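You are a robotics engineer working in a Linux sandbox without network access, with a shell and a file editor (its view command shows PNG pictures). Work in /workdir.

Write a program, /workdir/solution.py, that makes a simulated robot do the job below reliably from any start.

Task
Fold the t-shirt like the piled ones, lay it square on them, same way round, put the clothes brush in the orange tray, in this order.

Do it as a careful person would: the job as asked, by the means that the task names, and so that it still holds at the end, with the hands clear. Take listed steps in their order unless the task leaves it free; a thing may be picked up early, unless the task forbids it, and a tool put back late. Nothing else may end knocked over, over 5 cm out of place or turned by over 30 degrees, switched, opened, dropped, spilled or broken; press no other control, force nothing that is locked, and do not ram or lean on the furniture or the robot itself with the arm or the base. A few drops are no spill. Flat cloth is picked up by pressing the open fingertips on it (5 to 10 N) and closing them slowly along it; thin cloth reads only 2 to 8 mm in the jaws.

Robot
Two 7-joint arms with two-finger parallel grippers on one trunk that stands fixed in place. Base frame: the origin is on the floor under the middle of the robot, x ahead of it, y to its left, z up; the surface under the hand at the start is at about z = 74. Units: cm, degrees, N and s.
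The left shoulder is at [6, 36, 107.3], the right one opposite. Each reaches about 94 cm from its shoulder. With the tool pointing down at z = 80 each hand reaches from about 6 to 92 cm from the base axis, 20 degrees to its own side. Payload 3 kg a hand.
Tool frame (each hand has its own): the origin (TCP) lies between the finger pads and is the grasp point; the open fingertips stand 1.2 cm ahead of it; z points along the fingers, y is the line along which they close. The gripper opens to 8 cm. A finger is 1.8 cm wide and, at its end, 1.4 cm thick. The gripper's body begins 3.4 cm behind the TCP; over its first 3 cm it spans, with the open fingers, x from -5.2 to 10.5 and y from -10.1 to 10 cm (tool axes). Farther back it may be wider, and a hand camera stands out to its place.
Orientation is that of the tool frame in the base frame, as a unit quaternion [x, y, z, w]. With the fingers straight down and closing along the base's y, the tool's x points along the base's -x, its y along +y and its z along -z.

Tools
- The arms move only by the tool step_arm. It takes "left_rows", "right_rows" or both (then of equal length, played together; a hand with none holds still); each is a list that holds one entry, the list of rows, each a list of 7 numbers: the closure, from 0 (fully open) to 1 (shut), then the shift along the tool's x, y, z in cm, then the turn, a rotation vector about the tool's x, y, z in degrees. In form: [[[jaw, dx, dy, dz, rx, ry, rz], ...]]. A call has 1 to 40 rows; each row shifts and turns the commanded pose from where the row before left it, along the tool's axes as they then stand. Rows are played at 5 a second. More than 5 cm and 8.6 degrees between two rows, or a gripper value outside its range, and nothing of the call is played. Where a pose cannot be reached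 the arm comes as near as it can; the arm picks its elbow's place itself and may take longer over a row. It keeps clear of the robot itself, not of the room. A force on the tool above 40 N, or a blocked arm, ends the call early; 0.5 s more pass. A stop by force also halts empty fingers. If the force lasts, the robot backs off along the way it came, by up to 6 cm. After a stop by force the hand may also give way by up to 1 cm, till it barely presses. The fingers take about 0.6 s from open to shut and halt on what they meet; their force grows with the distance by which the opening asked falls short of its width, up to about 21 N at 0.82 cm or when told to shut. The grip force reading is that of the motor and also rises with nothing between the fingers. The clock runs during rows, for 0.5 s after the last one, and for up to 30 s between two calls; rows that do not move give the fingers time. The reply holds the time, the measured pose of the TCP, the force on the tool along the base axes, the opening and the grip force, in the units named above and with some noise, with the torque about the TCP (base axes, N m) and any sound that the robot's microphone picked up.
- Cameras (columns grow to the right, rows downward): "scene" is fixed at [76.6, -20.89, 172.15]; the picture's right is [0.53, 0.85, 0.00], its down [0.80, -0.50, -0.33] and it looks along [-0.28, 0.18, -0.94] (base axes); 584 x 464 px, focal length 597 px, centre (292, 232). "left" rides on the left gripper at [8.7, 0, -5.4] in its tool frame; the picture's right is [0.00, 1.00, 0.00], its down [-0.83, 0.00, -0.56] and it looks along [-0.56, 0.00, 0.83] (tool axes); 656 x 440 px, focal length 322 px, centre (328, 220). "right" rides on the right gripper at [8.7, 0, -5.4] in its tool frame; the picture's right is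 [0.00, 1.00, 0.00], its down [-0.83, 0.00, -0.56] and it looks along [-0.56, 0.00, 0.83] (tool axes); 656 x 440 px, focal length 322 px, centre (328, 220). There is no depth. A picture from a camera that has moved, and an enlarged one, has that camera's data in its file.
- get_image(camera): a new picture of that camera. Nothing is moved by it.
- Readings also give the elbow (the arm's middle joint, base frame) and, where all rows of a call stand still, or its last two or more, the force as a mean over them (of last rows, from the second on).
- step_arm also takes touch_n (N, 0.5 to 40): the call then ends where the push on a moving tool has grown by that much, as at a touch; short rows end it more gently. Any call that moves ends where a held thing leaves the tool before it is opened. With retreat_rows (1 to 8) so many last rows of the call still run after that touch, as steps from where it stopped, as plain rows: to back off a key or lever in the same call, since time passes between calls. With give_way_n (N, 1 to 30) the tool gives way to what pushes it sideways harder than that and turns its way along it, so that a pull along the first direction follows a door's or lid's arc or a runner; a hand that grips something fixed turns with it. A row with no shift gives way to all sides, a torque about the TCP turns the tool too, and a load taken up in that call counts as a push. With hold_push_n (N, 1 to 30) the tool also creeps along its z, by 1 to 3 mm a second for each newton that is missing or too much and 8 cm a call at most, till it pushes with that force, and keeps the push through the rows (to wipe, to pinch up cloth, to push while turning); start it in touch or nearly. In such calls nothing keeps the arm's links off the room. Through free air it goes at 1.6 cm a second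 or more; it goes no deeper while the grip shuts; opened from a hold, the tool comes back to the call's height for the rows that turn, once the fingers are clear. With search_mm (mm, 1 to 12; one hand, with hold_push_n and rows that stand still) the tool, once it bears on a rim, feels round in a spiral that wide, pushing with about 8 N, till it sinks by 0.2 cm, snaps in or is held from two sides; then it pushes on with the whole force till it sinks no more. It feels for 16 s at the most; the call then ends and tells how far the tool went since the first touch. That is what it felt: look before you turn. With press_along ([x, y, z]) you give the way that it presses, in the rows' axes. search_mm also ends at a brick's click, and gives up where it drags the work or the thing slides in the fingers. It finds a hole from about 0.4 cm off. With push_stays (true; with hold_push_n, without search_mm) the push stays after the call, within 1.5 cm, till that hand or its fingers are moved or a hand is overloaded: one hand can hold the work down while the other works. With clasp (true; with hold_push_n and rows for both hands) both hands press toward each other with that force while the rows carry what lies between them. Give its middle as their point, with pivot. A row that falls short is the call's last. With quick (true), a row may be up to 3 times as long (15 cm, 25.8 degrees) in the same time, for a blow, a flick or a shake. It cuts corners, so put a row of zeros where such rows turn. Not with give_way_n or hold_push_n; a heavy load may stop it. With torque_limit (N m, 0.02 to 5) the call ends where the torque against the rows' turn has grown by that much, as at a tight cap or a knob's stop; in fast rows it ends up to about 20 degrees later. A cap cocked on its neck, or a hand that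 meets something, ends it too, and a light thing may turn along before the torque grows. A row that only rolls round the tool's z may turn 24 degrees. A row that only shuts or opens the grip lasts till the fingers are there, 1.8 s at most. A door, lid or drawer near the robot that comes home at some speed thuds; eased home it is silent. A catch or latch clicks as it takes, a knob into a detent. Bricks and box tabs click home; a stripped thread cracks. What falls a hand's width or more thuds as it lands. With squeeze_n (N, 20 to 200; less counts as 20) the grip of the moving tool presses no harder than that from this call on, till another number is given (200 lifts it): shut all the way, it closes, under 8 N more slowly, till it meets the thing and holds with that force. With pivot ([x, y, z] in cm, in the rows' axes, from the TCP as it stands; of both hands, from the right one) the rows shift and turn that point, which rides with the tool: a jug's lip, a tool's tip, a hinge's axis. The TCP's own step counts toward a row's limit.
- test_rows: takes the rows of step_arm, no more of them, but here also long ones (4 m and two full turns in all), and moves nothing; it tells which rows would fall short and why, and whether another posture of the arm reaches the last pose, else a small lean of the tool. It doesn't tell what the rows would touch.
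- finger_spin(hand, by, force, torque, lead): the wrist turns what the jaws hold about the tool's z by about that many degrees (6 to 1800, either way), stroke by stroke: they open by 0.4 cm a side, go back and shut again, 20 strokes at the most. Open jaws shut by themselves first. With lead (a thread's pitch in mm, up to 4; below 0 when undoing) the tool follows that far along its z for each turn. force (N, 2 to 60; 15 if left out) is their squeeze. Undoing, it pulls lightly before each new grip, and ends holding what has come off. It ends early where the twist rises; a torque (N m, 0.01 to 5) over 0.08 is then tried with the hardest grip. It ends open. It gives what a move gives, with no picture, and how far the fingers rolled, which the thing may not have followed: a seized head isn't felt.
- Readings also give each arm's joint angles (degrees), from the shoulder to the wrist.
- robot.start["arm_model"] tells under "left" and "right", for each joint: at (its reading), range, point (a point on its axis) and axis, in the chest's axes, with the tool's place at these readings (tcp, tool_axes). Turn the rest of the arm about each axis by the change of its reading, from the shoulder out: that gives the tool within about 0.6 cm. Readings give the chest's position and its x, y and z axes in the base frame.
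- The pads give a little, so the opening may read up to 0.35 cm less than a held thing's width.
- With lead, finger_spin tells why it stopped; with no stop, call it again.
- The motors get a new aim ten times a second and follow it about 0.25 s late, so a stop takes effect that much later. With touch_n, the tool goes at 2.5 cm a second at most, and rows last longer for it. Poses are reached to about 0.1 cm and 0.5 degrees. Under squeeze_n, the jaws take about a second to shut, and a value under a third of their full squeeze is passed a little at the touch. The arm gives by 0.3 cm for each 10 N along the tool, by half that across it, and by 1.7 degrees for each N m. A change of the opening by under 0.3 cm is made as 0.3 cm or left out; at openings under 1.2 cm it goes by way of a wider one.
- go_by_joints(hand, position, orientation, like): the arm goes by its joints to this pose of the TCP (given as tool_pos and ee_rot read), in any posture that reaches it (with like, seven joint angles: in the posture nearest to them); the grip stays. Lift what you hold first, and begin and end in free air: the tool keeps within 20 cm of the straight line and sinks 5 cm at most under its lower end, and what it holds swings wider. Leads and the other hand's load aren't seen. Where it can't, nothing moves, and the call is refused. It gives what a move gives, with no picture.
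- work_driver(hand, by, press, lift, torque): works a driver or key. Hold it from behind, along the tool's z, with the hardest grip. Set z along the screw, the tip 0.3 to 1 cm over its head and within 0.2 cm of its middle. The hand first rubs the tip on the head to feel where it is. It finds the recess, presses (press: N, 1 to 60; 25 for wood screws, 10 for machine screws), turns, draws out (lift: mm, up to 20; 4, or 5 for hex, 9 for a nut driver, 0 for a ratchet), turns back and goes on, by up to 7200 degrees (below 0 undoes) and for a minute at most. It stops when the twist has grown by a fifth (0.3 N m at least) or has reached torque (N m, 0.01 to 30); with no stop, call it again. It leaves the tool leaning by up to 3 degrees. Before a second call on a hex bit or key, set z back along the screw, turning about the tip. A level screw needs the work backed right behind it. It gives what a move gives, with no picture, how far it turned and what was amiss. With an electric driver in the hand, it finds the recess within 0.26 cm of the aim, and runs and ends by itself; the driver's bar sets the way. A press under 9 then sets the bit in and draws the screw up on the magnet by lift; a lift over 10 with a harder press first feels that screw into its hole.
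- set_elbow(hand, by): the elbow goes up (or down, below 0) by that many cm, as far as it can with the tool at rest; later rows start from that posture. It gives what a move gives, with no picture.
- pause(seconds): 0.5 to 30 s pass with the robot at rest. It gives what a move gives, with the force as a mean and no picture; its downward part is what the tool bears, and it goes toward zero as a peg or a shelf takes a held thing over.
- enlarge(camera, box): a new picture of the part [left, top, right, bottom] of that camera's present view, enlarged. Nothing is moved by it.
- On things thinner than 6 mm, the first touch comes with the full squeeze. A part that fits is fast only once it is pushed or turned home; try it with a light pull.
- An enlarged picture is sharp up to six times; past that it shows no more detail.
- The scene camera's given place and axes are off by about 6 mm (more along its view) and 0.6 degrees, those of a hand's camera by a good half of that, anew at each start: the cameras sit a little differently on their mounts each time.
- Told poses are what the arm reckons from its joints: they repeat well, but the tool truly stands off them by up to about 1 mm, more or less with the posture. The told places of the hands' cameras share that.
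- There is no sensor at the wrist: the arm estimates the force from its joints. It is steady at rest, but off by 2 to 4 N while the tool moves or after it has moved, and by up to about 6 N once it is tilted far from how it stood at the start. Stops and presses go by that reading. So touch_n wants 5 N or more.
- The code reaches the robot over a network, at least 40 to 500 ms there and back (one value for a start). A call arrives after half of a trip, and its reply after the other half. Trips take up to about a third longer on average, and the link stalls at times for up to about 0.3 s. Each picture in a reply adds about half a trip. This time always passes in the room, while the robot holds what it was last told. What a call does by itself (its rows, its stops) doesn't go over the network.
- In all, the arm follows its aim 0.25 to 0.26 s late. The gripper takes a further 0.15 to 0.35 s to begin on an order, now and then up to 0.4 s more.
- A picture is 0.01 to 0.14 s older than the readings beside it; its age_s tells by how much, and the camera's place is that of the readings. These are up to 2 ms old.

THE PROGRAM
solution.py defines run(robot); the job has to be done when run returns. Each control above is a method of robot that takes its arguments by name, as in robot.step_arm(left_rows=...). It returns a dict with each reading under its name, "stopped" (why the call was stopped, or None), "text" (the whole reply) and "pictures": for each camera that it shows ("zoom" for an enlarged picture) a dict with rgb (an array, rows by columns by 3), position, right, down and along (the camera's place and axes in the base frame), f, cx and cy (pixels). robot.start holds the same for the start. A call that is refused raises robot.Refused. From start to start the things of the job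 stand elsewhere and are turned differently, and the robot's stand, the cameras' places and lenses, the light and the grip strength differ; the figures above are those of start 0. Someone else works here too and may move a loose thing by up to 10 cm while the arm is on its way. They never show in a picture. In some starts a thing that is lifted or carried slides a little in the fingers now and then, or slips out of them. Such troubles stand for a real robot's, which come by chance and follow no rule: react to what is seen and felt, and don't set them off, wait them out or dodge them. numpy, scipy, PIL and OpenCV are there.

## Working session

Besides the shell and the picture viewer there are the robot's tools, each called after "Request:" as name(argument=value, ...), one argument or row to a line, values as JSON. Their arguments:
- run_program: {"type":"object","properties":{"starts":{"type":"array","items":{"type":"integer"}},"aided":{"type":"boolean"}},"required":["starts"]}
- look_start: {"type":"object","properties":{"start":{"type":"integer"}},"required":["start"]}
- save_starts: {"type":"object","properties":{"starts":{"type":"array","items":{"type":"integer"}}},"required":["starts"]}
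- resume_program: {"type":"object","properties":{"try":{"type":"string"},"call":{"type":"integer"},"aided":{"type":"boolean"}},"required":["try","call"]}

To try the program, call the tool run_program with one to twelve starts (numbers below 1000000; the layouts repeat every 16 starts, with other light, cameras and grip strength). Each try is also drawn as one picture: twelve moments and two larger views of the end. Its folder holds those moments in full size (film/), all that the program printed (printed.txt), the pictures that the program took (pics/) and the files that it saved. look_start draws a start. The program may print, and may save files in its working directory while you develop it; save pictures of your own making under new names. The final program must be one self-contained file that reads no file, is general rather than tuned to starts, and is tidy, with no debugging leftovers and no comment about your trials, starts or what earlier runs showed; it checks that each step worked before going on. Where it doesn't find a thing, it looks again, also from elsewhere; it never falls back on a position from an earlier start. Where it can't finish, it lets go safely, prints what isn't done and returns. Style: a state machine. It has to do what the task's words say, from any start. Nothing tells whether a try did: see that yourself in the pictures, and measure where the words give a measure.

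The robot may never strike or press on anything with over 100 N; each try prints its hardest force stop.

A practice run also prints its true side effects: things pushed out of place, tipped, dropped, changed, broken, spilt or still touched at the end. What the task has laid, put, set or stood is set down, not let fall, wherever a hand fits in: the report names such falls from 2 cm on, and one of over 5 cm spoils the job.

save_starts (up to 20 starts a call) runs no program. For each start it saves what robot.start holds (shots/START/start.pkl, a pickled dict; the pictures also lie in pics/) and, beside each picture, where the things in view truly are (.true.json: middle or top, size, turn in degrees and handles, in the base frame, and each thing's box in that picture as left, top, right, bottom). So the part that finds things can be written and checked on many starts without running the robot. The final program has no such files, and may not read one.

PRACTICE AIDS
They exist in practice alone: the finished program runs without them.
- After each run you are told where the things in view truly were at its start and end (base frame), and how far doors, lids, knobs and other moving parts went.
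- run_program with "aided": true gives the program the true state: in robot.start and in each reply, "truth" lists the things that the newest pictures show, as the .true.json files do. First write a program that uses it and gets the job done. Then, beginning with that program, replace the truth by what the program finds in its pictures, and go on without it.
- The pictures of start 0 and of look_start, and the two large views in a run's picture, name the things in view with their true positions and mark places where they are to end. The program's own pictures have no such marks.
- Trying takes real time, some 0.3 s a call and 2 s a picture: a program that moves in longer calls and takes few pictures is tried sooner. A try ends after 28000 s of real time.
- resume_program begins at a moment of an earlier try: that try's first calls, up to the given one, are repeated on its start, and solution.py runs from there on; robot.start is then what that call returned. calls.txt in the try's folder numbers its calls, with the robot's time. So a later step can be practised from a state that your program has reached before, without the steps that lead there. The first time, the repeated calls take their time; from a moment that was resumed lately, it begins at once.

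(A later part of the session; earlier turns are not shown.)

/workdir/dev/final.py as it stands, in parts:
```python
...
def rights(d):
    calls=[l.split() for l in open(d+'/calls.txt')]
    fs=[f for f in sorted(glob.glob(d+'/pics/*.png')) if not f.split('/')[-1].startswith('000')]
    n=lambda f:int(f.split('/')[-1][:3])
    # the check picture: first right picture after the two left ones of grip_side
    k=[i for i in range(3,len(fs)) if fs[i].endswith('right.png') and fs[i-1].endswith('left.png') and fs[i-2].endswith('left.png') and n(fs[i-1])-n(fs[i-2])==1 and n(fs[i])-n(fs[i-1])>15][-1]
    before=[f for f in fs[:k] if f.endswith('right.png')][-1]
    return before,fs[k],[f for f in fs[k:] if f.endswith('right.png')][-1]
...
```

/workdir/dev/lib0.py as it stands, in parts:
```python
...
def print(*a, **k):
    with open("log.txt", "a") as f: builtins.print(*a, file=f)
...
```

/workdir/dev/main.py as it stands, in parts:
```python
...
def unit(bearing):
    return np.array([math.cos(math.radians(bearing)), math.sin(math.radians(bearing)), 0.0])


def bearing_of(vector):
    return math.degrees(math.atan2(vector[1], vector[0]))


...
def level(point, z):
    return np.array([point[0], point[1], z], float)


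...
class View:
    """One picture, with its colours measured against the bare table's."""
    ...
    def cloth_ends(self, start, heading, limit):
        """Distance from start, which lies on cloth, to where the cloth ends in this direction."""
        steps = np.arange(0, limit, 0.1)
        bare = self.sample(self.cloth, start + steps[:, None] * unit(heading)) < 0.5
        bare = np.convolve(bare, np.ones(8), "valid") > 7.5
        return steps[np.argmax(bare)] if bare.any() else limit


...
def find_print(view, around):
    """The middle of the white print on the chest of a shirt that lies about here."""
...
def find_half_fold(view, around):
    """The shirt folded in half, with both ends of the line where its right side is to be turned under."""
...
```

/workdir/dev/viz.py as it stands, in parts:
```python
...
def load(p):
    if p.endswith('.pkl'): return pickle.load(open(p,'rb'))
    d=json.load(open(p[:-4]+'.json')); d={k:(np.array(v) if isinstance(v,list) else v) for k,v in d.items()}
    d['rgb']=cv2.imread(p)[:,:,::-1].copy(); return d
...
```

Request:
run_program(
  starts=[220,221,222,223,224,225,226,227,228,229,230,231],
)

```text
start 220: the program ran to its end; ended at 329 s after 156 calls; force stops 0; side effects: none; picture: runs/079_start220/film.png
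truly, at the start (base frame, cm): purple t-shirt middle [51.8, -34.4, 75.1], its own corners (two of the hem, then the upper outer ends) [[50.0, -20.6, 77.4], [81.7, -30.1, 74.2], [42.6, -3.9, 74.1], [52.4, -67.8, 74.1]], the middle of its top edge [30.2, -40.2, 74.2], 53% lying open; clothes brush middle [38.6, 11.5, 75.8], turned -23.0 degrees; crew tray top [67.0, 10.0, 74.4], turned -90.0 degrees; orange tray middle [67.0, 10.0, 75.7], turned -90.0 degrees
truly, at the end (base frame, cm): purple t-shirt middle [45.5, -88.3, 81.3], its own corners (two of the hem, then the upper outer ends) [[57.7, -84.0, 80.0], [56.5, -85.7, 80.1], [52.7, -90.5, 80.0], [51.1, -91.3, 82.2]], the middle of its top edge [63.8, -85.6, 80.0], 28% lying open; clothes brush middle [67.2, 9.9, 76.2], turned -90.0 degrees; crew tray top [67.0, 10.1, 74.4], turned -90.0 degrees
The job is done.

start 221: the program ran to its end; ended at 390 s after 177 calls; force stops 1, the hardest at 40 N; side effects: none; picture: runs/079_start221/film.png
truly, at the start (base frame, cm): purple t-shirt middle [46.8, -14.4, 75.1], its own corners (two of the hem, then the upper outer ends) [[45.1, -0.6, 77.4], [76.7, -10.1, 74.2], [37.6, 16.1, 74.1], [47.4, -47.8, 74.1]], the middle of its top edge [25.2, -20.2, 74.2], 53% lying open; clothes brush middle [28.9, 25.3, 75.8], turned -168.0 degrees; crew tray top [62.0, 30.0, 74.4], turned -90.0 degrees; orange tray middle [62.0, 30.0, 75.7], turned -90.0 degrees
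truly, at the end (base frame, cm): purple t-shirt middle [42.6, -68.0, 81.1], its own corners (two of the hem, then the upper outer ends) [[57.5, -63.7, 80.0], [55.1, -69.6, 80.0], [47.9, -70.0, 80.0], [48.1, -70.9, 82.1]], the middle of its top edge [60.8, -68.2, 80.0], 28% lying open; clothes brush middle [62.4, 29.7, 76.2], turned -90.0 degrees; crew tray top [62.2, 30.1, 74.4], turned -90.0 degrees; orange tray middle [62.2, 30.1, 75.7], turned -90.0 degrees; folded purple t-shirt middle [44.0, -67.8, 78.9], turned -98.0 degrees; folded purple t-shirt middle [44.2, -67.2, 76.9], turned -97.0 degrees; folded purple t-shirt middle [43.6, -67.7, 75.0], turned -100.0 degrees
The job is done.

start 222: the program ran to its end; ended at 292 s after 156 calls; force stops 0; side effects: none; picture: runs/079_start222/film.png
truly, at the start (base frame, cm): purple t-shirt middle [61.8, -24.4, 75.1], its own corners (two of the hem, then the upper outer ends) [[60.0, -10.6, 77.4], [91.7, -20.1, 74.2], [52.6, 6.1, 74.1], [62.4, -57.8, 74.1]], the middle of its top edge [40.2, -30.2, 74.2], 53% lying open; clothes brush middle [47.9, 17.1, 75.8], turned -75.0 degrees; crew tray top [77.0, 20.0, 74.4], turned -90.0 degrees; orange tray middle [77.0, 20.0, 75.7], turned -90.0 degrees
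truly, at the end (base frame, cm): purple t-shirt middle [55.1, -74.7, 81.1], its own corners (two of the hem, then the upper outer ends) [[68.2, -72.2, 80.0], [67.2, -77.6, 80.0], [59.8, -77.9, 80.0], [59.3, -79.5, 81.9]], the middle of its top edge [73.3, -77.1, 80.0], 28% lying open; clothes brush middle [75.8, 19.8, 76.2], turned -90.0 degrees; crew tray top [76.4, 20.0, 74.4], turned -90.0 degrees
The job is done.

start 223: the program ran to its end; ended at 301 s after 156 calls; force stops 0; side effects: none; picture: runs/079_start223/film.png
truly, at the start (base frame, cm): purple t-shirt middle [62.5, -27.8, 75.1], its own corners (two of the hem, then the upper outer ends) [[60.8, -14.0, 77.4], [92.5, -23.6, 74.2], [53.4, 2.7, 74.3], [63.0, -61.2, 74.1]], the middle of its top edge [40.9, -33.5, 74.2], 53% lying open; clothes brush middle [56.6, 5.9, 75.8], turned -3.0 degrees; crew tray top [77.0, 15.0, 74.4], turned -90.0 degrees; orange tray middle [77.0, 15.0, 75.7], turned -90.0 degrees
truly, at the end (base frame, cm): purple t-shirt middle [56.9, -77.8, 81.2], its own corners (two of the hem, then the upper outer ends) [[67.6, -74.8, 80.4], [67.3, -77.9, 80.6], [63.0, -78.7, 80.0], [64.0, -79.8, 82.3]], the middle of its top edge [76.3, -74.4, 80.0], 28% lying open; clothes brush middle [77.1, 14.9, 76.2], turned -90.0 degrees; crew tray top [77.0, 15.0, 74.4], turned -90.0 degrees
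The job is done.

start 224: the program ran to its end; ended at 330 s after 156 calls; force stops 0; side effects: none; picture: runs/079_start224/film.png
truly, at the start (base frame, cm): purple t-shirt middle [63.6, -33.6, 75.1], its own corners (two of the hem, then the upper outer ends) [[61.9, -19.8, 77.4], [93.6, -29.3, 74.2], [54.4, -3.1, 74.1], [64.2, -67.0, 74.1]], the middle of its top edge [42.0, -39.3, 74.2], 53% lying open; clothes brush middle [58.6, 3.2, 75.8], turned 172.0 degrees; crew tray top [77.0, 10.0, 74.4], turned -90.0 degrees; orange tray middle [77.0, 10.0, 75.7], turned -90.0 degrees
truly, at the end (base frame, cm): purple t-shirt middle [53.8, -86.6, 81.3], its own corners (two of the hem, then the upper outer ends) [[63.6, -81.1, 80.3], [64.2, -85.1, 80.0], [57.7, -85.1, 80.0], [62.5, -87.1, 80.8]], the middle of its top edge [71.8, -81.9, 80.0], 27% lying open; clothes brush middle [76.3, 9.4, 76.2], turned 91.0 degrees; crew tray top [76.6, 10.0, 74.4], turned -90.0 degrees
The job is done.

start 225: the program ran to its end; ended at 306 s after 156 calls; force stops 0; side effects: none; picture: runs/079_start225/film.png
truly, at the start (base frame, cm): purple t-shirt middle [48.0, -17.5, 75.1], its own corners (two of the hem, then the upper outer ends) [[46.2, -3.7, 77.4], [77.9, -13.1, 74.2], [38.7, 12.9, 74.1], [48.8, -50.9, 74.1]], the middle of its top edge [26.4, -23.4, 74.2], 53% lying open; clothes brush middle [41.1, 28.7, 75.8], turned 164.0 degrees; crew tray top [62.0, 25.0, 74.4], turned -90.0 degrees; orange tray middle [62.0, 25.0, 75.7], turned -90.0 degrees
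truly, at the end (base frame, cm): purple t-shirt middle [48.0, -73.2, 81.3], its own corners (two of the hem, then the upper outer ends) [[56.7, -67.5, 80.2], [58.6, -72.0, 80.1], [52.6, -74.5, 80.0], [54.3, -73.8, 81.7]], the middle of its top edge [65.7, -66.4, 80.0], 27% lying open; clothes brush middle [62.1, 25.4, 76.2], turned 90.0 degrees; crew tray top [62.0, 25.0, 74.4], turned -90.0 degrees; orange tray middle [62.0, 25.0, 75.7], turned -90.0 degrees; folded purple t-shirt middle [49.9, -71.9, 78.9], turned -75.0 degrees; folded purple t-shirt middle [49.9, -71.3, 76.9], turned -74.0 degrees; folded purple t-shirt middle [49.5, -72.0, 75.0], turned -76.0 degrees
The job is done.

start 226: the program ran to its end; ended at 323 s after 156 calls; force stops 0; side effects: none; picture: runs/079_start226/film.png
truly, at the start (base frame, cm): purple t-shirt middle [61.8, -19.4, 75.1], its own corners (two of the hem, then the upper outer ends) [[60.0, -5.6, 77.4], [91.7, -15.1, 74.2], [52.6, 11.1, 74.1], [62.4, -52.8, 74.1]], the middle of its top edge [40.2, -25.2, 74.2], 53% lying open; clothes brush middle [63.0, 28.0, 75.8], turned -25.0 degrees; crew tray top [77.0, 25.0, 74.4], turned -90.0 degrees; orange tray middle [77.0, 25.0, 75.7], turned -90.0 degrees
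truly, at the end (base frame, cm): purple t-shirt middle [55.9, -72.9, 81.0], its own corners (two of the hem, then the upper outer ends) [[68.8, -70.8, 80.0], [68.7, -75.6, 80.0], [60.9, -75.3, 80.0], [61.2, -76.7, 81.9]], the middle of its top edge [73.9, -73.6, 80.0], 29% lying open; clothes brush middle [76.3, 24.9, 76.2], turned -90.0 degrees; crew tray top [76.6, 25.0, 74.4], turned -90.0 degrees; folded purple t-shirt middle [57.4, -72.3, 78.9], turned -97.0 degrees; folded purple t-shirt middle [57.6, -71.8, 76.9], turned -96.0 degrees; orange tray middle [76.6, 25.0, 75.7], turned -90.0 degrees
The job is done.

start 227: the program ran to its end; ended at 344 s after 156 calls; force stops 0; side effects: none; picture: runs/079_start227/film.png
truly, at the start (base frame, cm): purple t-shirt middle [63.1, -28.2, 75.1], its own corners (two of the hem, then the upper outer ends) [[61.3, -14.4, 77.4], [93.0, -23.7, 74.2], [53.7, 2.2, 74.1], [64.0, -61.6, 74.1]], the middle of its top edge [41.5, -34.1, 74.2], 53% lying open; clothes brush middle [47.3, 12.5, 75.8], turned -86.0 degrees; crew tray top [77.0, 15.0, 74.4], turned -90.0 degrees; orange tray middle [77.0, 15.0, 75.7], turned -90.0 degrees
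truly, at the end (base frame, cm): purple t-shirt middle [54.6, -80.7, 81.3], its own corners (two of the hem, then the upper outer ends) [[65.9, -79.8, 80.1], [65.6, -83.0, 80.0], [60.1, -81.5, 80.0], [61.4, -84.3, 81.9]], the middle of its top edge [73.0, -81.9, 80.0], 27% lying open; clothes brush middle [76.9, 14.6, 76.2], turned -90.0 degrees; crew tray top [76.9, 14.9, 74.4], turned -90.0 degrees
The job is done.

start 228: the program ran to its end; ended at 302 s after 156 calls; force stops 0; side effects: none; picture: runs/079_start228/film.png
truly, at the start (base frame, cm): purple t-shirt middle [55.3, -23.1, 75.1], its own corners (two of the hem, then the upper outer ends) [[53.7, -9.2, 77.4], [85.3, -19.0, 74.2], [46.4, 7.5, 74.1], [55.7, -56.5, 74.1]], the middle of its top edge [33.6, -28.7, 74.2], 53% lying open; clothes brush middle [48.0, 19.1, 75.8], turned 22.0 degrees; crew tray top [72.0, 20.0, 74.4], turned -90.0 degrees; orange tray middle [72.0, 20.0, 75.7], turned -90.0 degrees
truly, at the end (base frame, cm): purple t-shirt middle [50.5, -77.9, 81.2], its own corners (two of the hem, then the upper outer ends) [[64.5, -74.3, 80.0], [57.1, -73.0, 80.0], [56.1, -75.6, 80.0], [58.6, -80.6, 80.6]], the middle of its top edge [69.7, -77.7, 80.0], 29% lying open; clothes brush middle [71.9, 19.7, 76.2], turned 90.0 degrees; crew tray top [72.0, 20.0, 74.4], turned -90.0 degrees; orange tray middle [72.0, 20.0, 75.7], turned -90.0 degrees
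The job is done.

start 229: the program ran to its end; ended at 310 s after 156 calls; force stops 0; side effects: none; picture: runs/079_start229/film.png
truly, at the start (base frame, cm): purple t-shirt middle [51.8, -19.4, 75.1], its own corners (two of the hem, then the upper outer ends) [[50.0, -5.6, 77.4], [81.7, -15.1, 74.2], [42.6, 11.1, 74.1], [52.4, -52.8, 74.1]], the middle of its top edge [30.2, -25.2, 74.2], 53% lying open; clothes brush middle [55.6, 33.0, 75.8], turned 79.0 degrees; crew tray top [67.0, 25.0, 74.4], turned -90.0 degrees; orange tray middle [67.0, 25.0, 75.7], turned -90.0 degrees
truly, at the end (base frame, cm): purple t-shirt middle [44.0, -70.6, 81.2], its own corners (two of the hem, then the upper outer ends) [[55.1, -66.7, 80.8], [55.3, -71.4, 80.0], [48.4, -68.0, 80.0], [53.0, -69.9, 81.6]], the middle of its top edge [62.9, -69.4, 80.0], 28% lying open; clothes brush middle [66.1, 24.6, 76.2], turned 90.0 degrees; crew tray top [66.5, 24.9, 74.4], turned -90.0 degrees; orange tray middle [66.5, 24.9, 75.7], turned -90.0 degrees; folded purple t-shirt middle [46.4, -69.4, 78.9], turned -90.0 degrees; folded purple t-shirt middle [46.4, -68.9, 76.9], turned -88.0 degrees; folded purple t-shirt middle [45.9, -69.5, 75.0], turned -91.0 degrees
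The job is done.

start 230: the program ran to its end; ended at 305 s after 156 calls; force stops 0; side effects: none; picture: runs/079_start230/film.png
truly, at the start (base frame, cm): purple t-shirt middle [56.8, -29.4, 75.1], its own corners (two of the hem, then the upper outer ends) [[55.0, -15.6, 77.4], [86.7, -25.1, 74.2], [47.6, 1.1, 74.1], [57.4, -62.8, 74.1]], the middle of its top edge [35.2, -35.2, 74.2], 53% lying open; clothes brush middle [46.6, 9.2, 75.8], turned -176.0 degrees; crew tray top [72.0, 15.0, 74.4], turned -90.0 degrees; orange tray middle [72.0, 15.0, 75.7], turned -90.0 degrees
truly, at the end (base frame, cm): purple t-shirt middle [55.4, -78.9, 81.4], its own corners (two of the hem, then the upper outer ends) [[67.7, -76.0, 80.2], [66.7, -76.4, 80.0], [61.9, -80.1, 80.0], [61.6, -83.1, 82.2]], the middle of its top edge [74.1, -78.5, 80.0], 26% lying open; clothes brush middle [71.8, 15.0, 76.2], turned -90.0 degrees; crew tray top [71.7, 15.1, 74.4], turned -90.0 degrees
The job is done.

start 231: the program ran to its end; ended at 410 s after 183 calls; force stops 0; side effects: none; picture: runs/079_start231/film.png
truly, at the start (base frame, cm): purple t-shirt middle [61.8, -24.4, 75.1], its own corners (two of the hem, then the upper outer ends) [[60.0, -10.6, 77.4], [91.7, -20.1, 74.2], [52.6, 6.1, 74.1], [62.4, -57.8, 74.1]], the middle of its top edge [40.2, -30.2, 74.2], 53% lying open; clothes brush middle [60.7, 17.6, 75.8], turned -176.0 degrees; crew tray top [77.0, 20.0, 74.4], turned -90.0 degrees; orange tray middle [77.0, 20.0, 75.7], turned -90.0 degrees
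truly, at the end (base frame, cm): purple t-shirt middle [63.4, -74.6, 81.1], its own corners (two of the hem, then the upper outer ends) [[77.3, -67.6, 80.1], [76.6, -76.2, 80.0], [67.8, -73.7, 80.0], [68.2, -73.1, 80.0]], the middle of its top edge [81.2, -75.1, 80.0], 29% lying open; clothes brush middle [77.6, 20.0, 76.2], turned -90.0 degrees; crew tray top [77.4, 20.1, 74.4], turned -90.0 degrees
The job is done.
```

```bash
cd /workdir/dev; python3 final.py 79
```

```text
start     le  leM   ri  riM   fo  foM   co    px   py
079_220  13.1 14.1 14.7 14.8 17.6 17.8 18.6  1.5 -0.7
079_221  14.0 15.3 13.5 13.8 17.7 18.1 18.7  0.7 -0.3
079_222  13.8 14.4 13.8 13.9 17.9 18.8 18.2  0.9  0.4
079_223  13.6 14.1 14.6 15.2 17.8 18.1 19.4  1.9 -0.2
079_224  13.7 14.0 13.9 14.6 17.7 18.4 18.4  1.2 -0.3
079_225  13.7 14.3 13.5 13.8 17.6 18.0 18.6  1.3  0.7
079_226  13.6 14.0 14.8 15.5 17.7 18.4 18.5  1.0  0.4
079_227  13.4 13.8 13.9 14.2 17.4 17.6 18.6  2.0 -0.6
079_228  13.4 13.8 14.8 15.3 18.9 20.5 18.0  1.4 -0.4
079_229  13.7 14.4 14.3 14.8 17.7 18.5 18.2  0.9 -1.1
079_230  13.1 14.0 13.0 13.4 17.6 18.2 18.6  1.1 -0.8
079_231  14.8 15.8 14.3 14.6 17.5 17.7 18.9  1.5 -0.7
```

View /workdir/tmp/a.png

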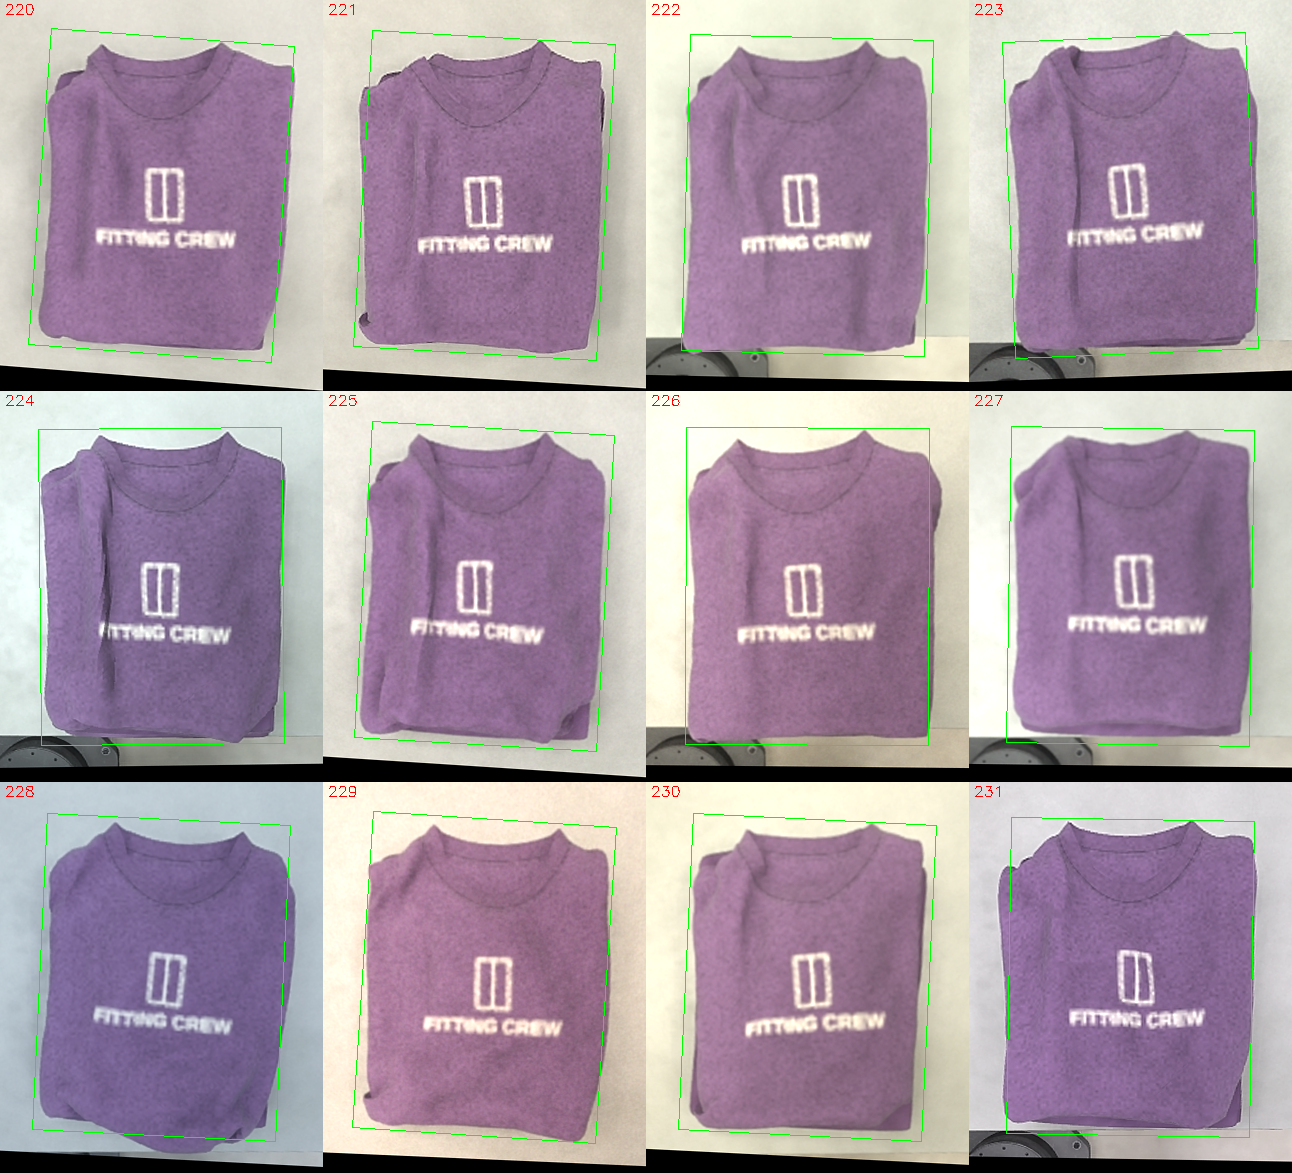

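```bash
cd /workdir; cmp solution.py dev/main.py && cmp dev/main.py dev/main_v13.py && echo same; ls -d runs/079_* | wc -l; diff dev/main_v11.py dev/main_v13.py | grep -E '^[0-9]' | tr '\n' ' '; echo; cd dev; python3 - <<'E'
from viz import *
import main as M, final as Fi
for r in ('073','079'):
  for d in sorted(glob.glob(f'/workdir/runs/{r}_*')):
    a,b,c=Fi.rights(d)
    fs=sorted(glob.glob(d+'/pics/*_left.png')); g=[f for f in fs if a.split('/')[-1]<f.split('/')[-1]<b.split('/')[-1]][-1]
    v=M.View(load(g)); p=load(g)
    mark=M.find_print(v,np.array([p['position'][0]+6,p['position'][1]+7,74.9]))
    C=mark-[22.5,0,0]; h=M.find_half_fold(v,C)
    goal=M.level(h.seam_end+4.4*M.unit(M.bearing_of(h.fold_end-h.seam_end)),74.4); inward=M.bearing_of(h.fold_end-h.seam_end)+38
    edge=max(v.cloth_ends(goal+k*M.unit(inward+90),inward+180,9) for k in (-.9,0,.9))
    T=[float(l.split()[1]) for l in open(d+'/calls.txt')]; dt=np.diff(T); k=int(np.argmax([abs(x-1.5)<0.9 and l.split()[-1]=='pause' and t>120 for x,l,t in zip(np.r_[0,dt],open(d+'/calls.txt'),T)]))
    print(d[-3:],'L %.1f askew %.1f edge %.1f line %.1f'%(h.length,h.askew,edge,inward-38),'dt',dt[k-3:k+3].round(1).tolist())
E
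```

```text
same
12
96a97,106 166c176 172,173c182,184 286c297,300 292a307,313 482a504 553,554c575,577 558c581 563c586 565,569c588 572,575c591,593 577,589c595,610 591a613,616 613a639,651 623c661 627c665 632a671,676 635c679 641c685 644c688 646a691,693 656d702 676,681c722,723 683c725,726 
208 L 36.4 askew 0.0 edge 5.4 line 0.2 dt [5.1, 4.7, 2.2, 2.5, 3.7, 2.2]
209 L 36.4 askew -0.8 edge 4.9 line -1.0 dt []
210 L 36.3 askew 0.1 edge 5.4 line -0.5 dt [5.3, 4.9, 2.3, 2.6, 3.8, 2.7]
211 L 35.8 askew 0.5 edge 5.6 line -0.2 dt [5.1, 4.6, 2.2, 2.5, 3.7, 1.9]
212 L 36.2 askew 0.1 edge 5.3 line -1.0 dt [4.7, 4.7, 2.1, 2.7, 3.6, 3.1]
213 L 36.4 askew 0.4 edge 5.4 line -0.5 dt [5.0, 4.7, 2.1, 2.9, 3.7, 2.2]
214 L 36.1 askew -0.1 edge 5.5 line -1.0 dt [5.1, 4.6, 2.2, 2.8, 3.7, 3.0]
215 L 34.9 askew 1.5 edge 7.8 line -1.4 dt []
216 L 36.3 askew 0.1 edge 5.7 line -0.7 dt [5.1, 4.4, 2.0, 2.7, 3.6, 2.5]
217 L 36.1 askew 0.1 edge 5.2 line -0.7 dt [5.1, 4.8, 2.3, 2.6, 3.8, 7.2]
218 L 35.8 askew -0.7 edge 5.2 line -0.2 dt [4.9, 4.6, 2.0, 2.4, 3.6, 2.6]
219 L 36.8 askew -1.5 edge 4.3 line 0.5 dt [5.0, 4.9, 2.3, 2.5, 3.9, 2.8]
220 L 36.3 askew -1.3 edge 4.8 line 0.3 dt [5.0, 4.8, 2.2, 2.6, 3.8, 2.8]
221 L 36.2 askew -1.1 edge 4.9 line -0.2 dt [10.6, 6.1, 1.5, 7.9, 0.4, 0.5]
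222 L 36.2 askew -0.8 edge 4.7 line 0.0 dt [5.0, 4.6, 2.1, 2.4, 3.6, 2.7]
223 L 36.8 askew 0.6 edge 5.1 line -0.2 dt [5.0, 4.7, 2.1, 2.4, 3.6, 2.5]
224 L 36.3 askew 1.0 edge 5.4 line -1.7 dt [5.2, 4.8, 2.2, 3.0, 3.7, 7.1]
225 L 36.3 askew -0.6 edge 4.5 line -0.5 dt [5.0, 4.7, 2.1, 2.6, 3.6, 2.7]
226 L 36.0 askew -0.3 edge 4.7 line -0.3 dt [5.0, 4.7, 2.3, 2.5, 3.8, 2.8]
227 L 36.3 askew 0.9 edge 5.6 line -0.7 dt [5.2, 4.7, 2.3, 2.7, 3.8, 3.0]
228 L 36.6 askew 0.5 edge 5.3 line -0.7 dt [5.0, 4.7, 2.1, 2.5, 3.6, 3.0]
229 L 36.4 askew 0.6 edge 5.3 line -0.3 dt [5.0, 4.9, 2.2, 2.5, 3.7, 2.8]
230 L 35.9 askew -0.2 edge 4.8 line 0.0 dt [5.0, 4.6, 2.2, 2.5, 3.7, 2.2]
231 L 36.4 askew 0.0 edge 5.6 line -0.7 dt [5.3, 4.8, 2.3, 2.6, 3.8, 3.7]
```

```bash
cd /workdir; ls; ls dev; cmp solution.py dev/main.py && echo same; wc solution.py
```

```text
dev
pics
runs
shots
solution.py
start0
tmp
brushtest.py
brushview.py
btest.py
build.py
cmp.py
e1.py
e10.py
e11.py
e12.py
e13.py
e14.py
e15.py
e16.py
e17.py
e18.py
e19.py
e2.py
e20.py
e21.py
e22.py
e23.py
e24.py
e25.py
e26.py
e27.py
e28.py
e29.py
e3.py
e30.py
e31.py
e32.py
e4.py
e5.py
e6.py
e7.py
e8.py
e9.py
endview.py
feat.py
final.py
htest.py
lib0.py
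main.py
main_v1.py
main_v10.py
main_v11.py
main_v12.py
main_v13.py
main_v2.py
main_v3.py
main_v4.py
main_v5.py
main_v6.py
main_v7.py
main_v8.py
main_v9.py
psh.py
ptest.py
reg.py
rel.py
relview.py
seattest.py
sheet.py
summ.py
tab.py
tab2.py
tail.py
tr.py
v.py
viz.py
vtest.py
x.py
same
 1000  5971 49425 solution.py
```

```bash
cd /workdir; sed -n 1,420p solution.py
```

```text
"""Fold the t-shirt, lay it square on the pile, then put the clothes brush in the tray.

The shirt is lifted by its shoulders and laid down folded in half. Both hands then take it
along one side fold and lay it on the pile in a to-and-fro sweep that turns both sides
under. The left arm cannot reach the pile, so the pile is slid near for this and slid
back afterwards. Units are cm, degrees and N, in the base frame.
"""
import math
import re
from collections import Counter, namedtuple

import cv2
import numpy as np
from scipy.ndimage import map_coordinates
from scipy.optimize import minimize
from scipy.spatial.transform import Rotation

# The robot.
HANDS = ("left", "right")
SHOULDER = {"left": np.array([6.0, 36.0, 107.3]), "right": np.array([6.0, -36.0, 107.3])}
REST = {"left": np.array([46.0, 36.0, 106.0]), "right": np.array([46.0, -40.0, 106.0])}
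REST_POSTURE = [0, -18, 0, 140, 0, 58, 0]
CAMERA_MOUNT = np.array([8.7, 0.0, -5.4])
SPAN_MIN, SPAN_MAX = 27.0, 69.0  # from shoulder to wrist

# The table, and the parts of it where the cameras begin to search.
TABLE = 74.0
LEFT_PART, MIDDLE_PART, RIGHT_PART = (np.array([x, y, TABLE]) for x, y in ((52, 20), (35, -30), (54, -76)))

# Half of the flat shirt's top edge, as (depth behind the collar's points, distance from the middle).
SEAM = np.array([(2.6, 0), (2.4, 3), (2.0, 5), (1.3, 6.5), (0, 7.8), (1.7, 9), (2.3, 10),
                 (4.0, 14), (5.7, 18), (6.6, 20), (7.85, 22)])
SHIRT_LENGTH, SHIRT_HALF_WIDTH = 68.5, 24.5
PRINT_DEPTH = 22.5  # from the collar's points to the middle of the print
# Half of a piled shirt's outline, as (distance toward the collar, distance from the middle).
PILED = np.array([(-18.2, 0), (-18.2, 5), (-17.6, 12.5), (-16.5, 13.7), (13.5, 13.8), (14.7, 13),
                  (15.3, 10), (17.1, 7), (15.9, 4), (15.7, 0)])
PILE_LENGTH, PILE_WIDTH, PILE_TOP = 37.2, 28.6, TABLE + 5.9
BRUSH_SIZE = (11.0, 3.8, 3.6)
TRAY_SIZE = (18.0, 11.0, 3.5)

# Folding in half.
FOLDED_LENGTH = 36.0
SHOULDER_GRIP = (9.1, 22.0)  # depth behind the collar's points, distance from the middle
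HEM_LANDING, HEM_DRAG, HEM_DEPTH = 5.4, 16.0, 5.6  # measured from where the collar is to lie

# Turning the sides under.
SIDE_FOLD = 12.2  # from the shirt's middle to the line along which it is held
SEAM_GRIP, FOLD_GRIP = (4.4, 8.0), (2.4, 6.0)  # distance from that line's end, opening of the fingers
STRETCH, SPREAD, SKEW = 1.0, 4.0, 1.5  # the held line: pull at each end, lean of the tools along it, its slope
# The sweep over the pile: shift toward its collars, distance from its right side, height over it,
# turn of the held line, and the lean of the left and right tools.
SWEEP = [(2.6, 23.0, 48.2, -30.0, 35, 0),
         (2.6, 15.0, 42.2, -1.0, 57, -8),
         (2.6, 12.0, 36.2, 0.0, 52, -4),
         (2.6, 2.1, 25.7, 0.0, 50, 10),
         (2.1, 8.8, 20.6, 0.0, 45, 20),
         (1.2, 16.5, 12.5, -1.0, 40, 30),
         (0.4, 23.1, 6.0, -2.5, 40, 40),
         (0.1, 25.2, 3.5, -2.5, 40, 40)]
STATION_TURN, STATION_X = -3.5, (51.5, 54.0)  # how the pile stands when both arms can sweep over it
TOLERANCE = 2.5

FOLD, STOW = "fold the t-shirt neatly and lay it square on the pile", "put the brush in the tray"
RETURN_PILE, RETURN_TRAY = "put the pile back", "put the tray back"

Place = namedtuple("Place", "at turn")
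HalfFold = namedtuple("HalfFold", "seam_end fold_end length askew")


class Trouble(Exception):
    """A step that cannot be completed."""


# ---------------------------------------------------------------- geometry

def unit(bearing):
    return np.array([math.cos(math.radians(bearing)), math.sin(math.radians(bearing)), 0.0])


def bearing_of(vector):
    return math.degrees(math.atan2(vector[1], vector[0]))


def wrap(angle, period=360.0):
    return (angle + period / 2) % period - period / 2


def level(point, z):
    return np.array([point[0], point[1], z], float)


def apart(a, b):
    return math.hypot(a[0] - b[0], a[1] - b[1])


def matches(place, other, distance, angle):
    """Whether two places of an oblong thing differ by less than this distance and angle."""
    return apart(place.at, other.at) < distance and abs(wrap(place.turn - other.turn, 180)) < angle


def covers(place, size, point, margin=0.0):
    """Whether an oblong of this length and width, with a margin round it, covers the point."""
    return all(abs((point - place.at) @ unit(place.turn + 90 * k)) < size[k] / 2 + margin for k in (0, 1))


def spot(place, ahead, left, z):
    """The point at these distances ahead of and to the left of a place, at height z."""
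    return level(place.at + ahead * unit(place.turn) + left * unit(place.turn + 90), z)


def leaning(toward, by):
    """The turn that leans the fingertips of a hanging tool toward a bearing."""
    return Rotation.from_rotvec(unit(toward - 90) * math.radians(by))


def tool(yaw, lean=0.0, toward=None):
    """A hanging tool. At yaw 0 it closes along y and has its camera on the robot's side."""
    hanging = Rotation.from_euler("yz", [180, yaw], degrees=True)
    return leaning(yaw if toward is None else toward, lean) * hanging


def arm_span(hand, point, turn):
    """How far the arm has to stretch from shoulder to wrist for this pose."""
    axis = turn.apply([0, 0, 1])
    wrist = point - 20.7 * axis - SHOULDER[hand]
    along = wrist @ axis
    return math.hypot(along, math.sqrt(max(wrist @ wrist - along ** 2, 0)) - 8.8)


def within_reach(hand, point, turn):
    """The pose, with the tool leaned just enough for the arm to take it."""
    outward = bearing_of(point - SHOULDER[hand])
    if arm_span(hand, point, turn) < SPAN_MIN:
        turns = [turn * Rotation.from_euler("y", by, degrees=True) for by in range(26)]
    else:
        turns = [leaning(outward, by) * turn for by in range(70)]
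    for candidate in turns:
        if SPAN_MIN <= arm_span(hand, point, candidate) <= SPAN_MAX:
            return point, candidate
    return point, turns[-1]


def viewpoint(hand, target, height, yaw):
    """A pose whose camera sees the target clear of the fingers, from as steeply above as can be."""
    for back in range(3, 70, 2):
        turn = tool(yaw, math.degrees(math.atan2(back, height)) - 23)
        point = target + [0, 0, height] - back * unit(yaw) - turn.apply(CAMERA_MOUNT)
        if arm_span(hand, point, turn) < SPAN_MAX - 2:
            break
    return point, turn


# ---------------------------------------------------------------- vision

def solid(mask):
    """The patches of a mask, each filled out to its convex hull."""
    mask = cv2.morphologyEx(mask.astype(np.uint8), cv2.MORPH_CLOSE, np.ones((3, 3)))
    filled = np.zeros(mask.shape, np.float32)
    for contour in cv2.findContours(mask, cv2.RETR_EXTERNAL, cv2.CHAIN_APPROX_SIMPLE)[0]:
        cv2.fillConvexPoly(filled, cv2.convexHull(contour), 1.0)
    return filled


class View:
    """One picture, with its colours measured against the bare table's."""

    def __init__(self, picture):
        self.picture = picture
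        self.light = np.log(cv2.GaussianBlur(picture["rgb"].astype(np.float32), (0, 0), 0.8) + 8)
        green = self.light[..., 1]
        red, blue = self.light[..., 0] - green, self.light[..., 2] - green
        plain = (red + blue < 0.22) & (np.abs(red - blue) < 0.45)
        if plain.any():
            plain &= green >= np.median(green[plain])
            red, green, blue = (channel - np.median(channel[plain]) for channel in (red, green, blue))
        purple = np.where(blue > 0.03, red + blue, 0)
        full = np.median(purple[purple > 0.25]) if (purple > 0.25).any() else 1.0
        self.cloth = np.clip((purple / full - 0.2) / 0.6, 0, 1)
        orange = (red > 0.36) & (blue < -0.2)
        fringe = cv2.dilate(orange.astype(np.uint8), np.ones((5, 5))) > 0
        wood = (red > 0.02) & (blue < -0.14) & (red + blue < 0) & ~fringe
        bristles = (green < -0.65) & (red < 0.3) & (blue < 0.05) & ~fringe
        self.orange, self.wood, self.upturned = solid(orange), solid(wood), solid(wood | bristles)

    def sample(self, layer, points):
        """The layer's values where these points of the room appear; 0 outside the picture."""
        camera = self.picture
        rays = np.asarray(points, float) - camera["position"]
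        scale = camera["f"] / np.maximum(rays @ camera["along"], 1e-3)
        column = camera["cx"] - 0.5 + scale * (rays @ camera["right"])
        row = camera["cy"] - 0.5 + scale * (rays @ camera["down"])
        return map_coordinates(layer, [row, column], order=1)

    def footprint(self, layer, x, y, heights):
        """How surely a body of this colour stands over (x, y) at all these heights."""
        x, y = np.broadcast_arrays(x, y)
        return np.min([self.sample(layer, np.stack([x, y, np.full(x.shape, z)], -1)) for z in heights], axis=0)

    def cloth_ends(self, start, heading, limit):
        """Distance from start, which lies on cloth, to where the cloth ends in this direction."""
        steps = np.arange(0, limit, 0.1)
        bare = self.sample(self.cloth, start + steps[:, None] * unit(heading)) < 0.5
        bare = np.convolve(bare, np.ones(8), "valid") > 7.5
        return steps[np.argmax(bare)] if bare.any() else limit


def fit_outline(view, half, heights, around, within, turns):
    """The place where a mirrored outline best parts cloth from table, and how well it does (0 to 1)."""
    line = np.vstack([half[:0:-1] * [1, -1], half]) @ [1, 1j]
    run_up = np.r_[0, np.cumsum(np.abs(np.diff(line)))]
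    line = np.interp(np.arange(0, run_up[-1], 0.8), run_up, line)
    inward = -1j * np.diff(line) / np.abs(np.diff(line))
    line = (line[1:] + line[:-1]) / 2

    def score(x, y, turn, gap, every=1):
        sides = np.array([line + gap * inward, line - gap * inward])[:, ::every]
        points = np.asarray(x + 1j * y)[..., None, None] + sides * np.exp(1j * math.radians(turn))
        cloth = view.footprint(view.cloth, points.real, points.imag, heights).mean(-1)
        return cloth[..., 0] - cloth[..., 1]

    x, y = np.meshgrid(*[np.arange(c - within, c + within + 0.1) for c in around[:2]])
    coarse = np.array([score(x, y, turn, 1.3, 3) for turn in turns])
    k, i, j = np.unravel_index(coarse.argmax(), coarse.shape)
    best = np.array([x[i, j], y[i, j], turns[k]], float)
    best = minimize(lambda p: -sum(score(*p, gap) for gap in (0.15, 0.4, 0.8, 1.3)), best, method="Nelder-Mead",
                    options={"initial_simplex": best + np.vstack([np.zeros(3), np.diag([0.8, 0.8, 3.0])]),
                             "xatol": 0.02, "fatol": 0.002}).x
    return Place(level(best, 0), best[2]), float(score(*best, 1.0))


def find_collar(view, around, within):
    """The middle between the collar's points of the loose shirt, turned toward its hem."""
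    place, quality = fit_outline(view, SEAM, [TABLE + 0.25], around, within, np.arange(-36, 37, 4))
    return place if quality > 0.8 else None


def find_pile(view, around, within, top=PILE_TOP - 0.6, least=0.6):
    """The pile's middle, turned toward its collars."""
    place, quality = fit_outline(view, PILED, [TABLE + 1, top], around, within, np.arange(-36, 37, 4))
    return place if quality > least else None


def find_print(view, around):
    """The middle of the white print on the chest of a shirt that lies about here."""
    x, y = np.meshgrid(around[0] + np.arange(-18, 18, 0.2), around[1] + np.arange(-18, 18, 0.2))
    green, cloth = (view.footprint(layer, x, y, [around[2]]) for layer in (view.light[..., 1], view.cloth))
    if (cloth > 0.6).mean() < 0.2:
        return None
    shirt = cv2.morphologyEx((cloth > 0.6).astype(np.uint8), cv2.MORPH_CLOSE, np.ones((15, 15)))
    white = np.clip(green - np.median(green[cloth > 0.6]) - 0.2, 0, 0.3) * (cloth < 0.8)
    white *= cv2.erode(shirt, np.ones((7, 7)))
    middle = around
    for _ in range(6):
        weight = white * (np.hypot(x - middle[0], y - middle[1]) < 9)
        if weight.sum() < 25:
            return None
        middle = np.array([np.average(x, weights=weight), np.average(y, weights=weight), 0])
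    return middle


def find_half_fold(view, around):
    """The shirt folded in half, with both ends of the line where its right side is to be turned under."""
    mark = find_print(view, level(around + [PRINT_DEPTH, 0, 0], TABLE + 0.9))
    if mark is None:
        return None
    collar = Place(mark - [PRINT_DEPTH, 0, 0], 0.0)
    seam = np.interp(SIDE_FOLD, SEAM[:, 1], SEAM[:, 0])
    length = 29 + view.cloth_ends(spot(collar, 29, -SIDE_FOLD, TABLE + 1.2), 0, 18)
    side = 15 + view.cloth_ends(spot(collar, length - 3.5, -15, TABLE + 0.8), -90, 16)
    seam_end = spot(collar, seam, -SIDE_FOLD, 0)
    fold_end = spot(collar, length, -SIDE_FOLD - np.clip(side - SHIRT_HALF_WIDTH, -3, 3), 0)
    right, left = (view.cloth_ends(spot(collar, 8, across, TABLE + 0.4), 180, 10) for across in (-15, 15))
    return HalfFold(seam_end, fold_end, apart(seam_end, fold_end) + seam, np.clip(right - left, -1.5, 1.5))


def find_box(view, layer, heights, size, slack):
    """The place of the patch of this colour, seen whole, that best fits a length and width."""
    cell = 0.2
    y, x = np.meshgrid(np.arange(-40, 80, cell), np.arange(12, 100, cell))
    mask = (view.footprint(layer, x, y, heights) > 0.5).astype(np.uint8)
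    disc = cv2.getStructuringElement(cv2.MORPH_ELLIPSE, (5, 5))
    mask = cv2.morphologyEx(mask, cv2.MORPH_OPEN, disc)
    seen = (view.footprint(np.ones_like(layer), x, y, heights) > 0.5).astype(np.uint8)
    seen = cv2.erode(seen, disc, borderValue=0)
    best, least = None, slack
    for contour in cv2.findContours(mask, cv2.RETR_EXTERNAL, cv2.CHAIN_APPROX_NONE)[0]:
        corners = cv2.boxPoints(cv2.minAreaRect(contour))[:, ::-1] * cell + [x[0, 0], y[0, 0]]
        short, long = sorted(np.diff(corners[:3], axis=0), key=np.linalg.norm)
        misfit = max(abs(np.linalg.norm(long) - size[0]), abs(np.linalg.norm(short) - size[1]))
        if misfit < least and seen[contour[:, 0, 1], contour[:, 0, 0]].all():
            best, least = Place(level(corners.mean(0), 0), wrap(bearing_of(long), 180)), misfit
    return best


def find_brush(view, foot=TABLE):
    """The brush with its wooden back up, or else rolled over."""
    top = foot + BRUSH_SIZE[2] - 0.2
    return (find_box(view, view.wood, [foot + 2.2, top], BRUSH_SIZE, 2.6)
            or find_box(view, view.upturned, [foot + 0.3, top], BRUSH_SIZE, 1.6))


def find_tray(view):
    return find_box(view, view.orange, [TABLE + 1.5, TABLE + TRAY_SIZE[2]], TRAY_SIZE, 3.0)


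def centred(view, grasp, heading):
    """Whether half of the gripped brush juts out from the grasp point in this direction."""
    steps = np.arange(0, 9, 0.1)
    wood = view.sample(view.wood, grasp + steps[:, None] * unit(heading)) > 0.5
    return abs(steps[wood].max(initial=0) - BRUSH_SIZE[0] / 2) < 1.8


def same_seat(before, after):
    """Whether the held brush covers the same part of two pictures from the hand that holds it."""
    middle = round(before.picture["cx"])
    first, second = (view.wood[:, middle - 90:middle + 90] > 0.5 for view in (before, after))
    return (first & second).sum() >= 0.8 * (first | second).sum()


def find_table_edge(view, collar):
    """The x of the table's near edge: the first straight line between the collar and the robot."""
    x, y = np.meshgrid(collar.at[0] - np.arange(0.5, 10, 0.1), collar.at[1] + np.arange(-24, 25.0))
    strip = np.array([view.footprint(view.light[..., c], x, y, [TABLE]) for c in range(3)])
    step = np.abs(np.median(strip[..., 6:] - strip[..., :-6], axis=1)).sum(0)
    if step.max() < 0.06:
        return collar.at[0] - 1
    first = np.argmax(step > 0.06)
    return x[0, first + np.argmax(step[first:first + 8]) + 3]


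def overhang(view, pile):
    """How far the cloth seen from above reaches past the pile's sides and ends."""
    top = PILE_TOP + 1.5
    probes = [(spot(pile, along, side * 11, top), pile.turn + side * 90, PILE_WIDTH / 2 - 11)
              for side in (1, -1) for along in range(-16, 17, 2)]
    probes += [(spot(pile, end * 12, across, top), pile.turn + 90 - end * 90, PILE_LENGTH / 2 - 12)
               for end in (1, -1) for across in range(-12, 13, 2)]
    return max(view.cloth_ends(start, heading, 20) - inside for start, heading, inside in probes)


# ---------------------------------------------------------------- motion

class Arms:
    """Both arms, driven through way points given as (position, orientation) in the base frame."""

    def __init__(self, robot):
        self.robot, self.now = robot, robot.start
        self.closure = dict.fromkeys(HANDS, 0.0)

    def order(self, control, **arguments):
        """Call a control and keep fresh readings. Tells whether the call went through."""
        try:
            self.now = getattr(self.robot, control)(**arguments)
        except self.robot.Refused:
            self.now = self.robot.pause(seconds=0.5)
            return False
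        return True

    def at(self, hand):
        return np.array(self.now[hand + "_tool_pos"], float)

    def turn(self, hand):
        return Rotation.from_quat(self.now[hand + "_ee_rot"])

    def width(self, hand):
        return self.now[hand + "_grip_width"]

    def rows(self, ways, step):
        """Rows through the way points for each hand, and the way point that each row leads to."""
        last = {hand: (self.at(hand), self.turn(hand)) for hand in ways}
        rows, leads_to = {hand: [] for hand in ways}, []
        for index, goals in enumerate(zip(*ways.values())):
            legs = {hand: (goal[0] - last[hand][0], (last[hand][1].inv() * goal[1]).as_rotvec(degrees=True))
                    for hand, goal in zip(ways, goals)}
            count = max(math.ceil(max(np.linalg.norm(shift) / step, np.linalg.norm(spin) / 8.4, 1))
                        for shift, spin in legs.values())
            for hand, (shift, spin) in legs.items():
                for k in range(count):
                    axes = last[hand][1] * Rotation.from_rotvec(spin * k / count, degrees=True)
                    rows[hand].append([self.closure[hand], *(axes.inv().apply(shift) / count).tolist(),
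                                       *(spin / count).tolist()])
            last = dict(zip(ways, goals))
            leads_to += [index] * count
        return rows, leads_to

    def move(self, step=4.9, touch=None, **ways):
        """Go through the way points at `step` cm a row. Tells whether the last one was reached unhindered."""
        options = {"touch_n": touch} if touch else {}
        for _ in range(12):
            rows, leads_to = self.rows(ways, step)
            if self.order("step_arm", **{hand + "_rows": [r[:40]] for hand, r in rows.items()}, **options):
                if self.now["stopped"]:
                    return False
                short = re.search(r"out of reach[^\n]*?row (\d+)", self.now["text"])
                played = int(short.group(1)) if short else 40
                if played >= len(leads_to) or short and leads_to[played - 1] == leads_to[-1]:
                    break
                going_on = leads_to[played - 1] + 1 if short else leads_to[played]
            else:
                going_on = np.argmin(sum(np.linalg.norm([point - self.at(hand) for point, _ in way], axis=1)
                                         for hand, way in ways.items()))
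            ways = {hand: way[going_on:] for hand, way in ways.items()}
        return all(np.linalg.norm(self.at(hand) - way[-1][0]) < 1.5 for hand, way in ways.items())

    def must_move(self, step=4.9, **ways):
        if not self.move(step, **ways):
            raise Trouble(self.now["stopped"] or "a pose was out of reach")

    def shift(self, step=4.9, **offsets):
        """Move by a list of offsets from the present position, without turning."""
        return self.move(step, **{hand: [(self.at(hand) + offset, self.turn(hand)) for offset in way]
                                  for hand, way in offsets.items()})

    def set_opening(self, **openings):
        """The opening that the fingers take with the next move."""
        self.closure.update({hand: 1 - opening / 8 for hand, opening in openings.items()})

    def grip(self, **openings):
        self.set_opening(**openings)
```

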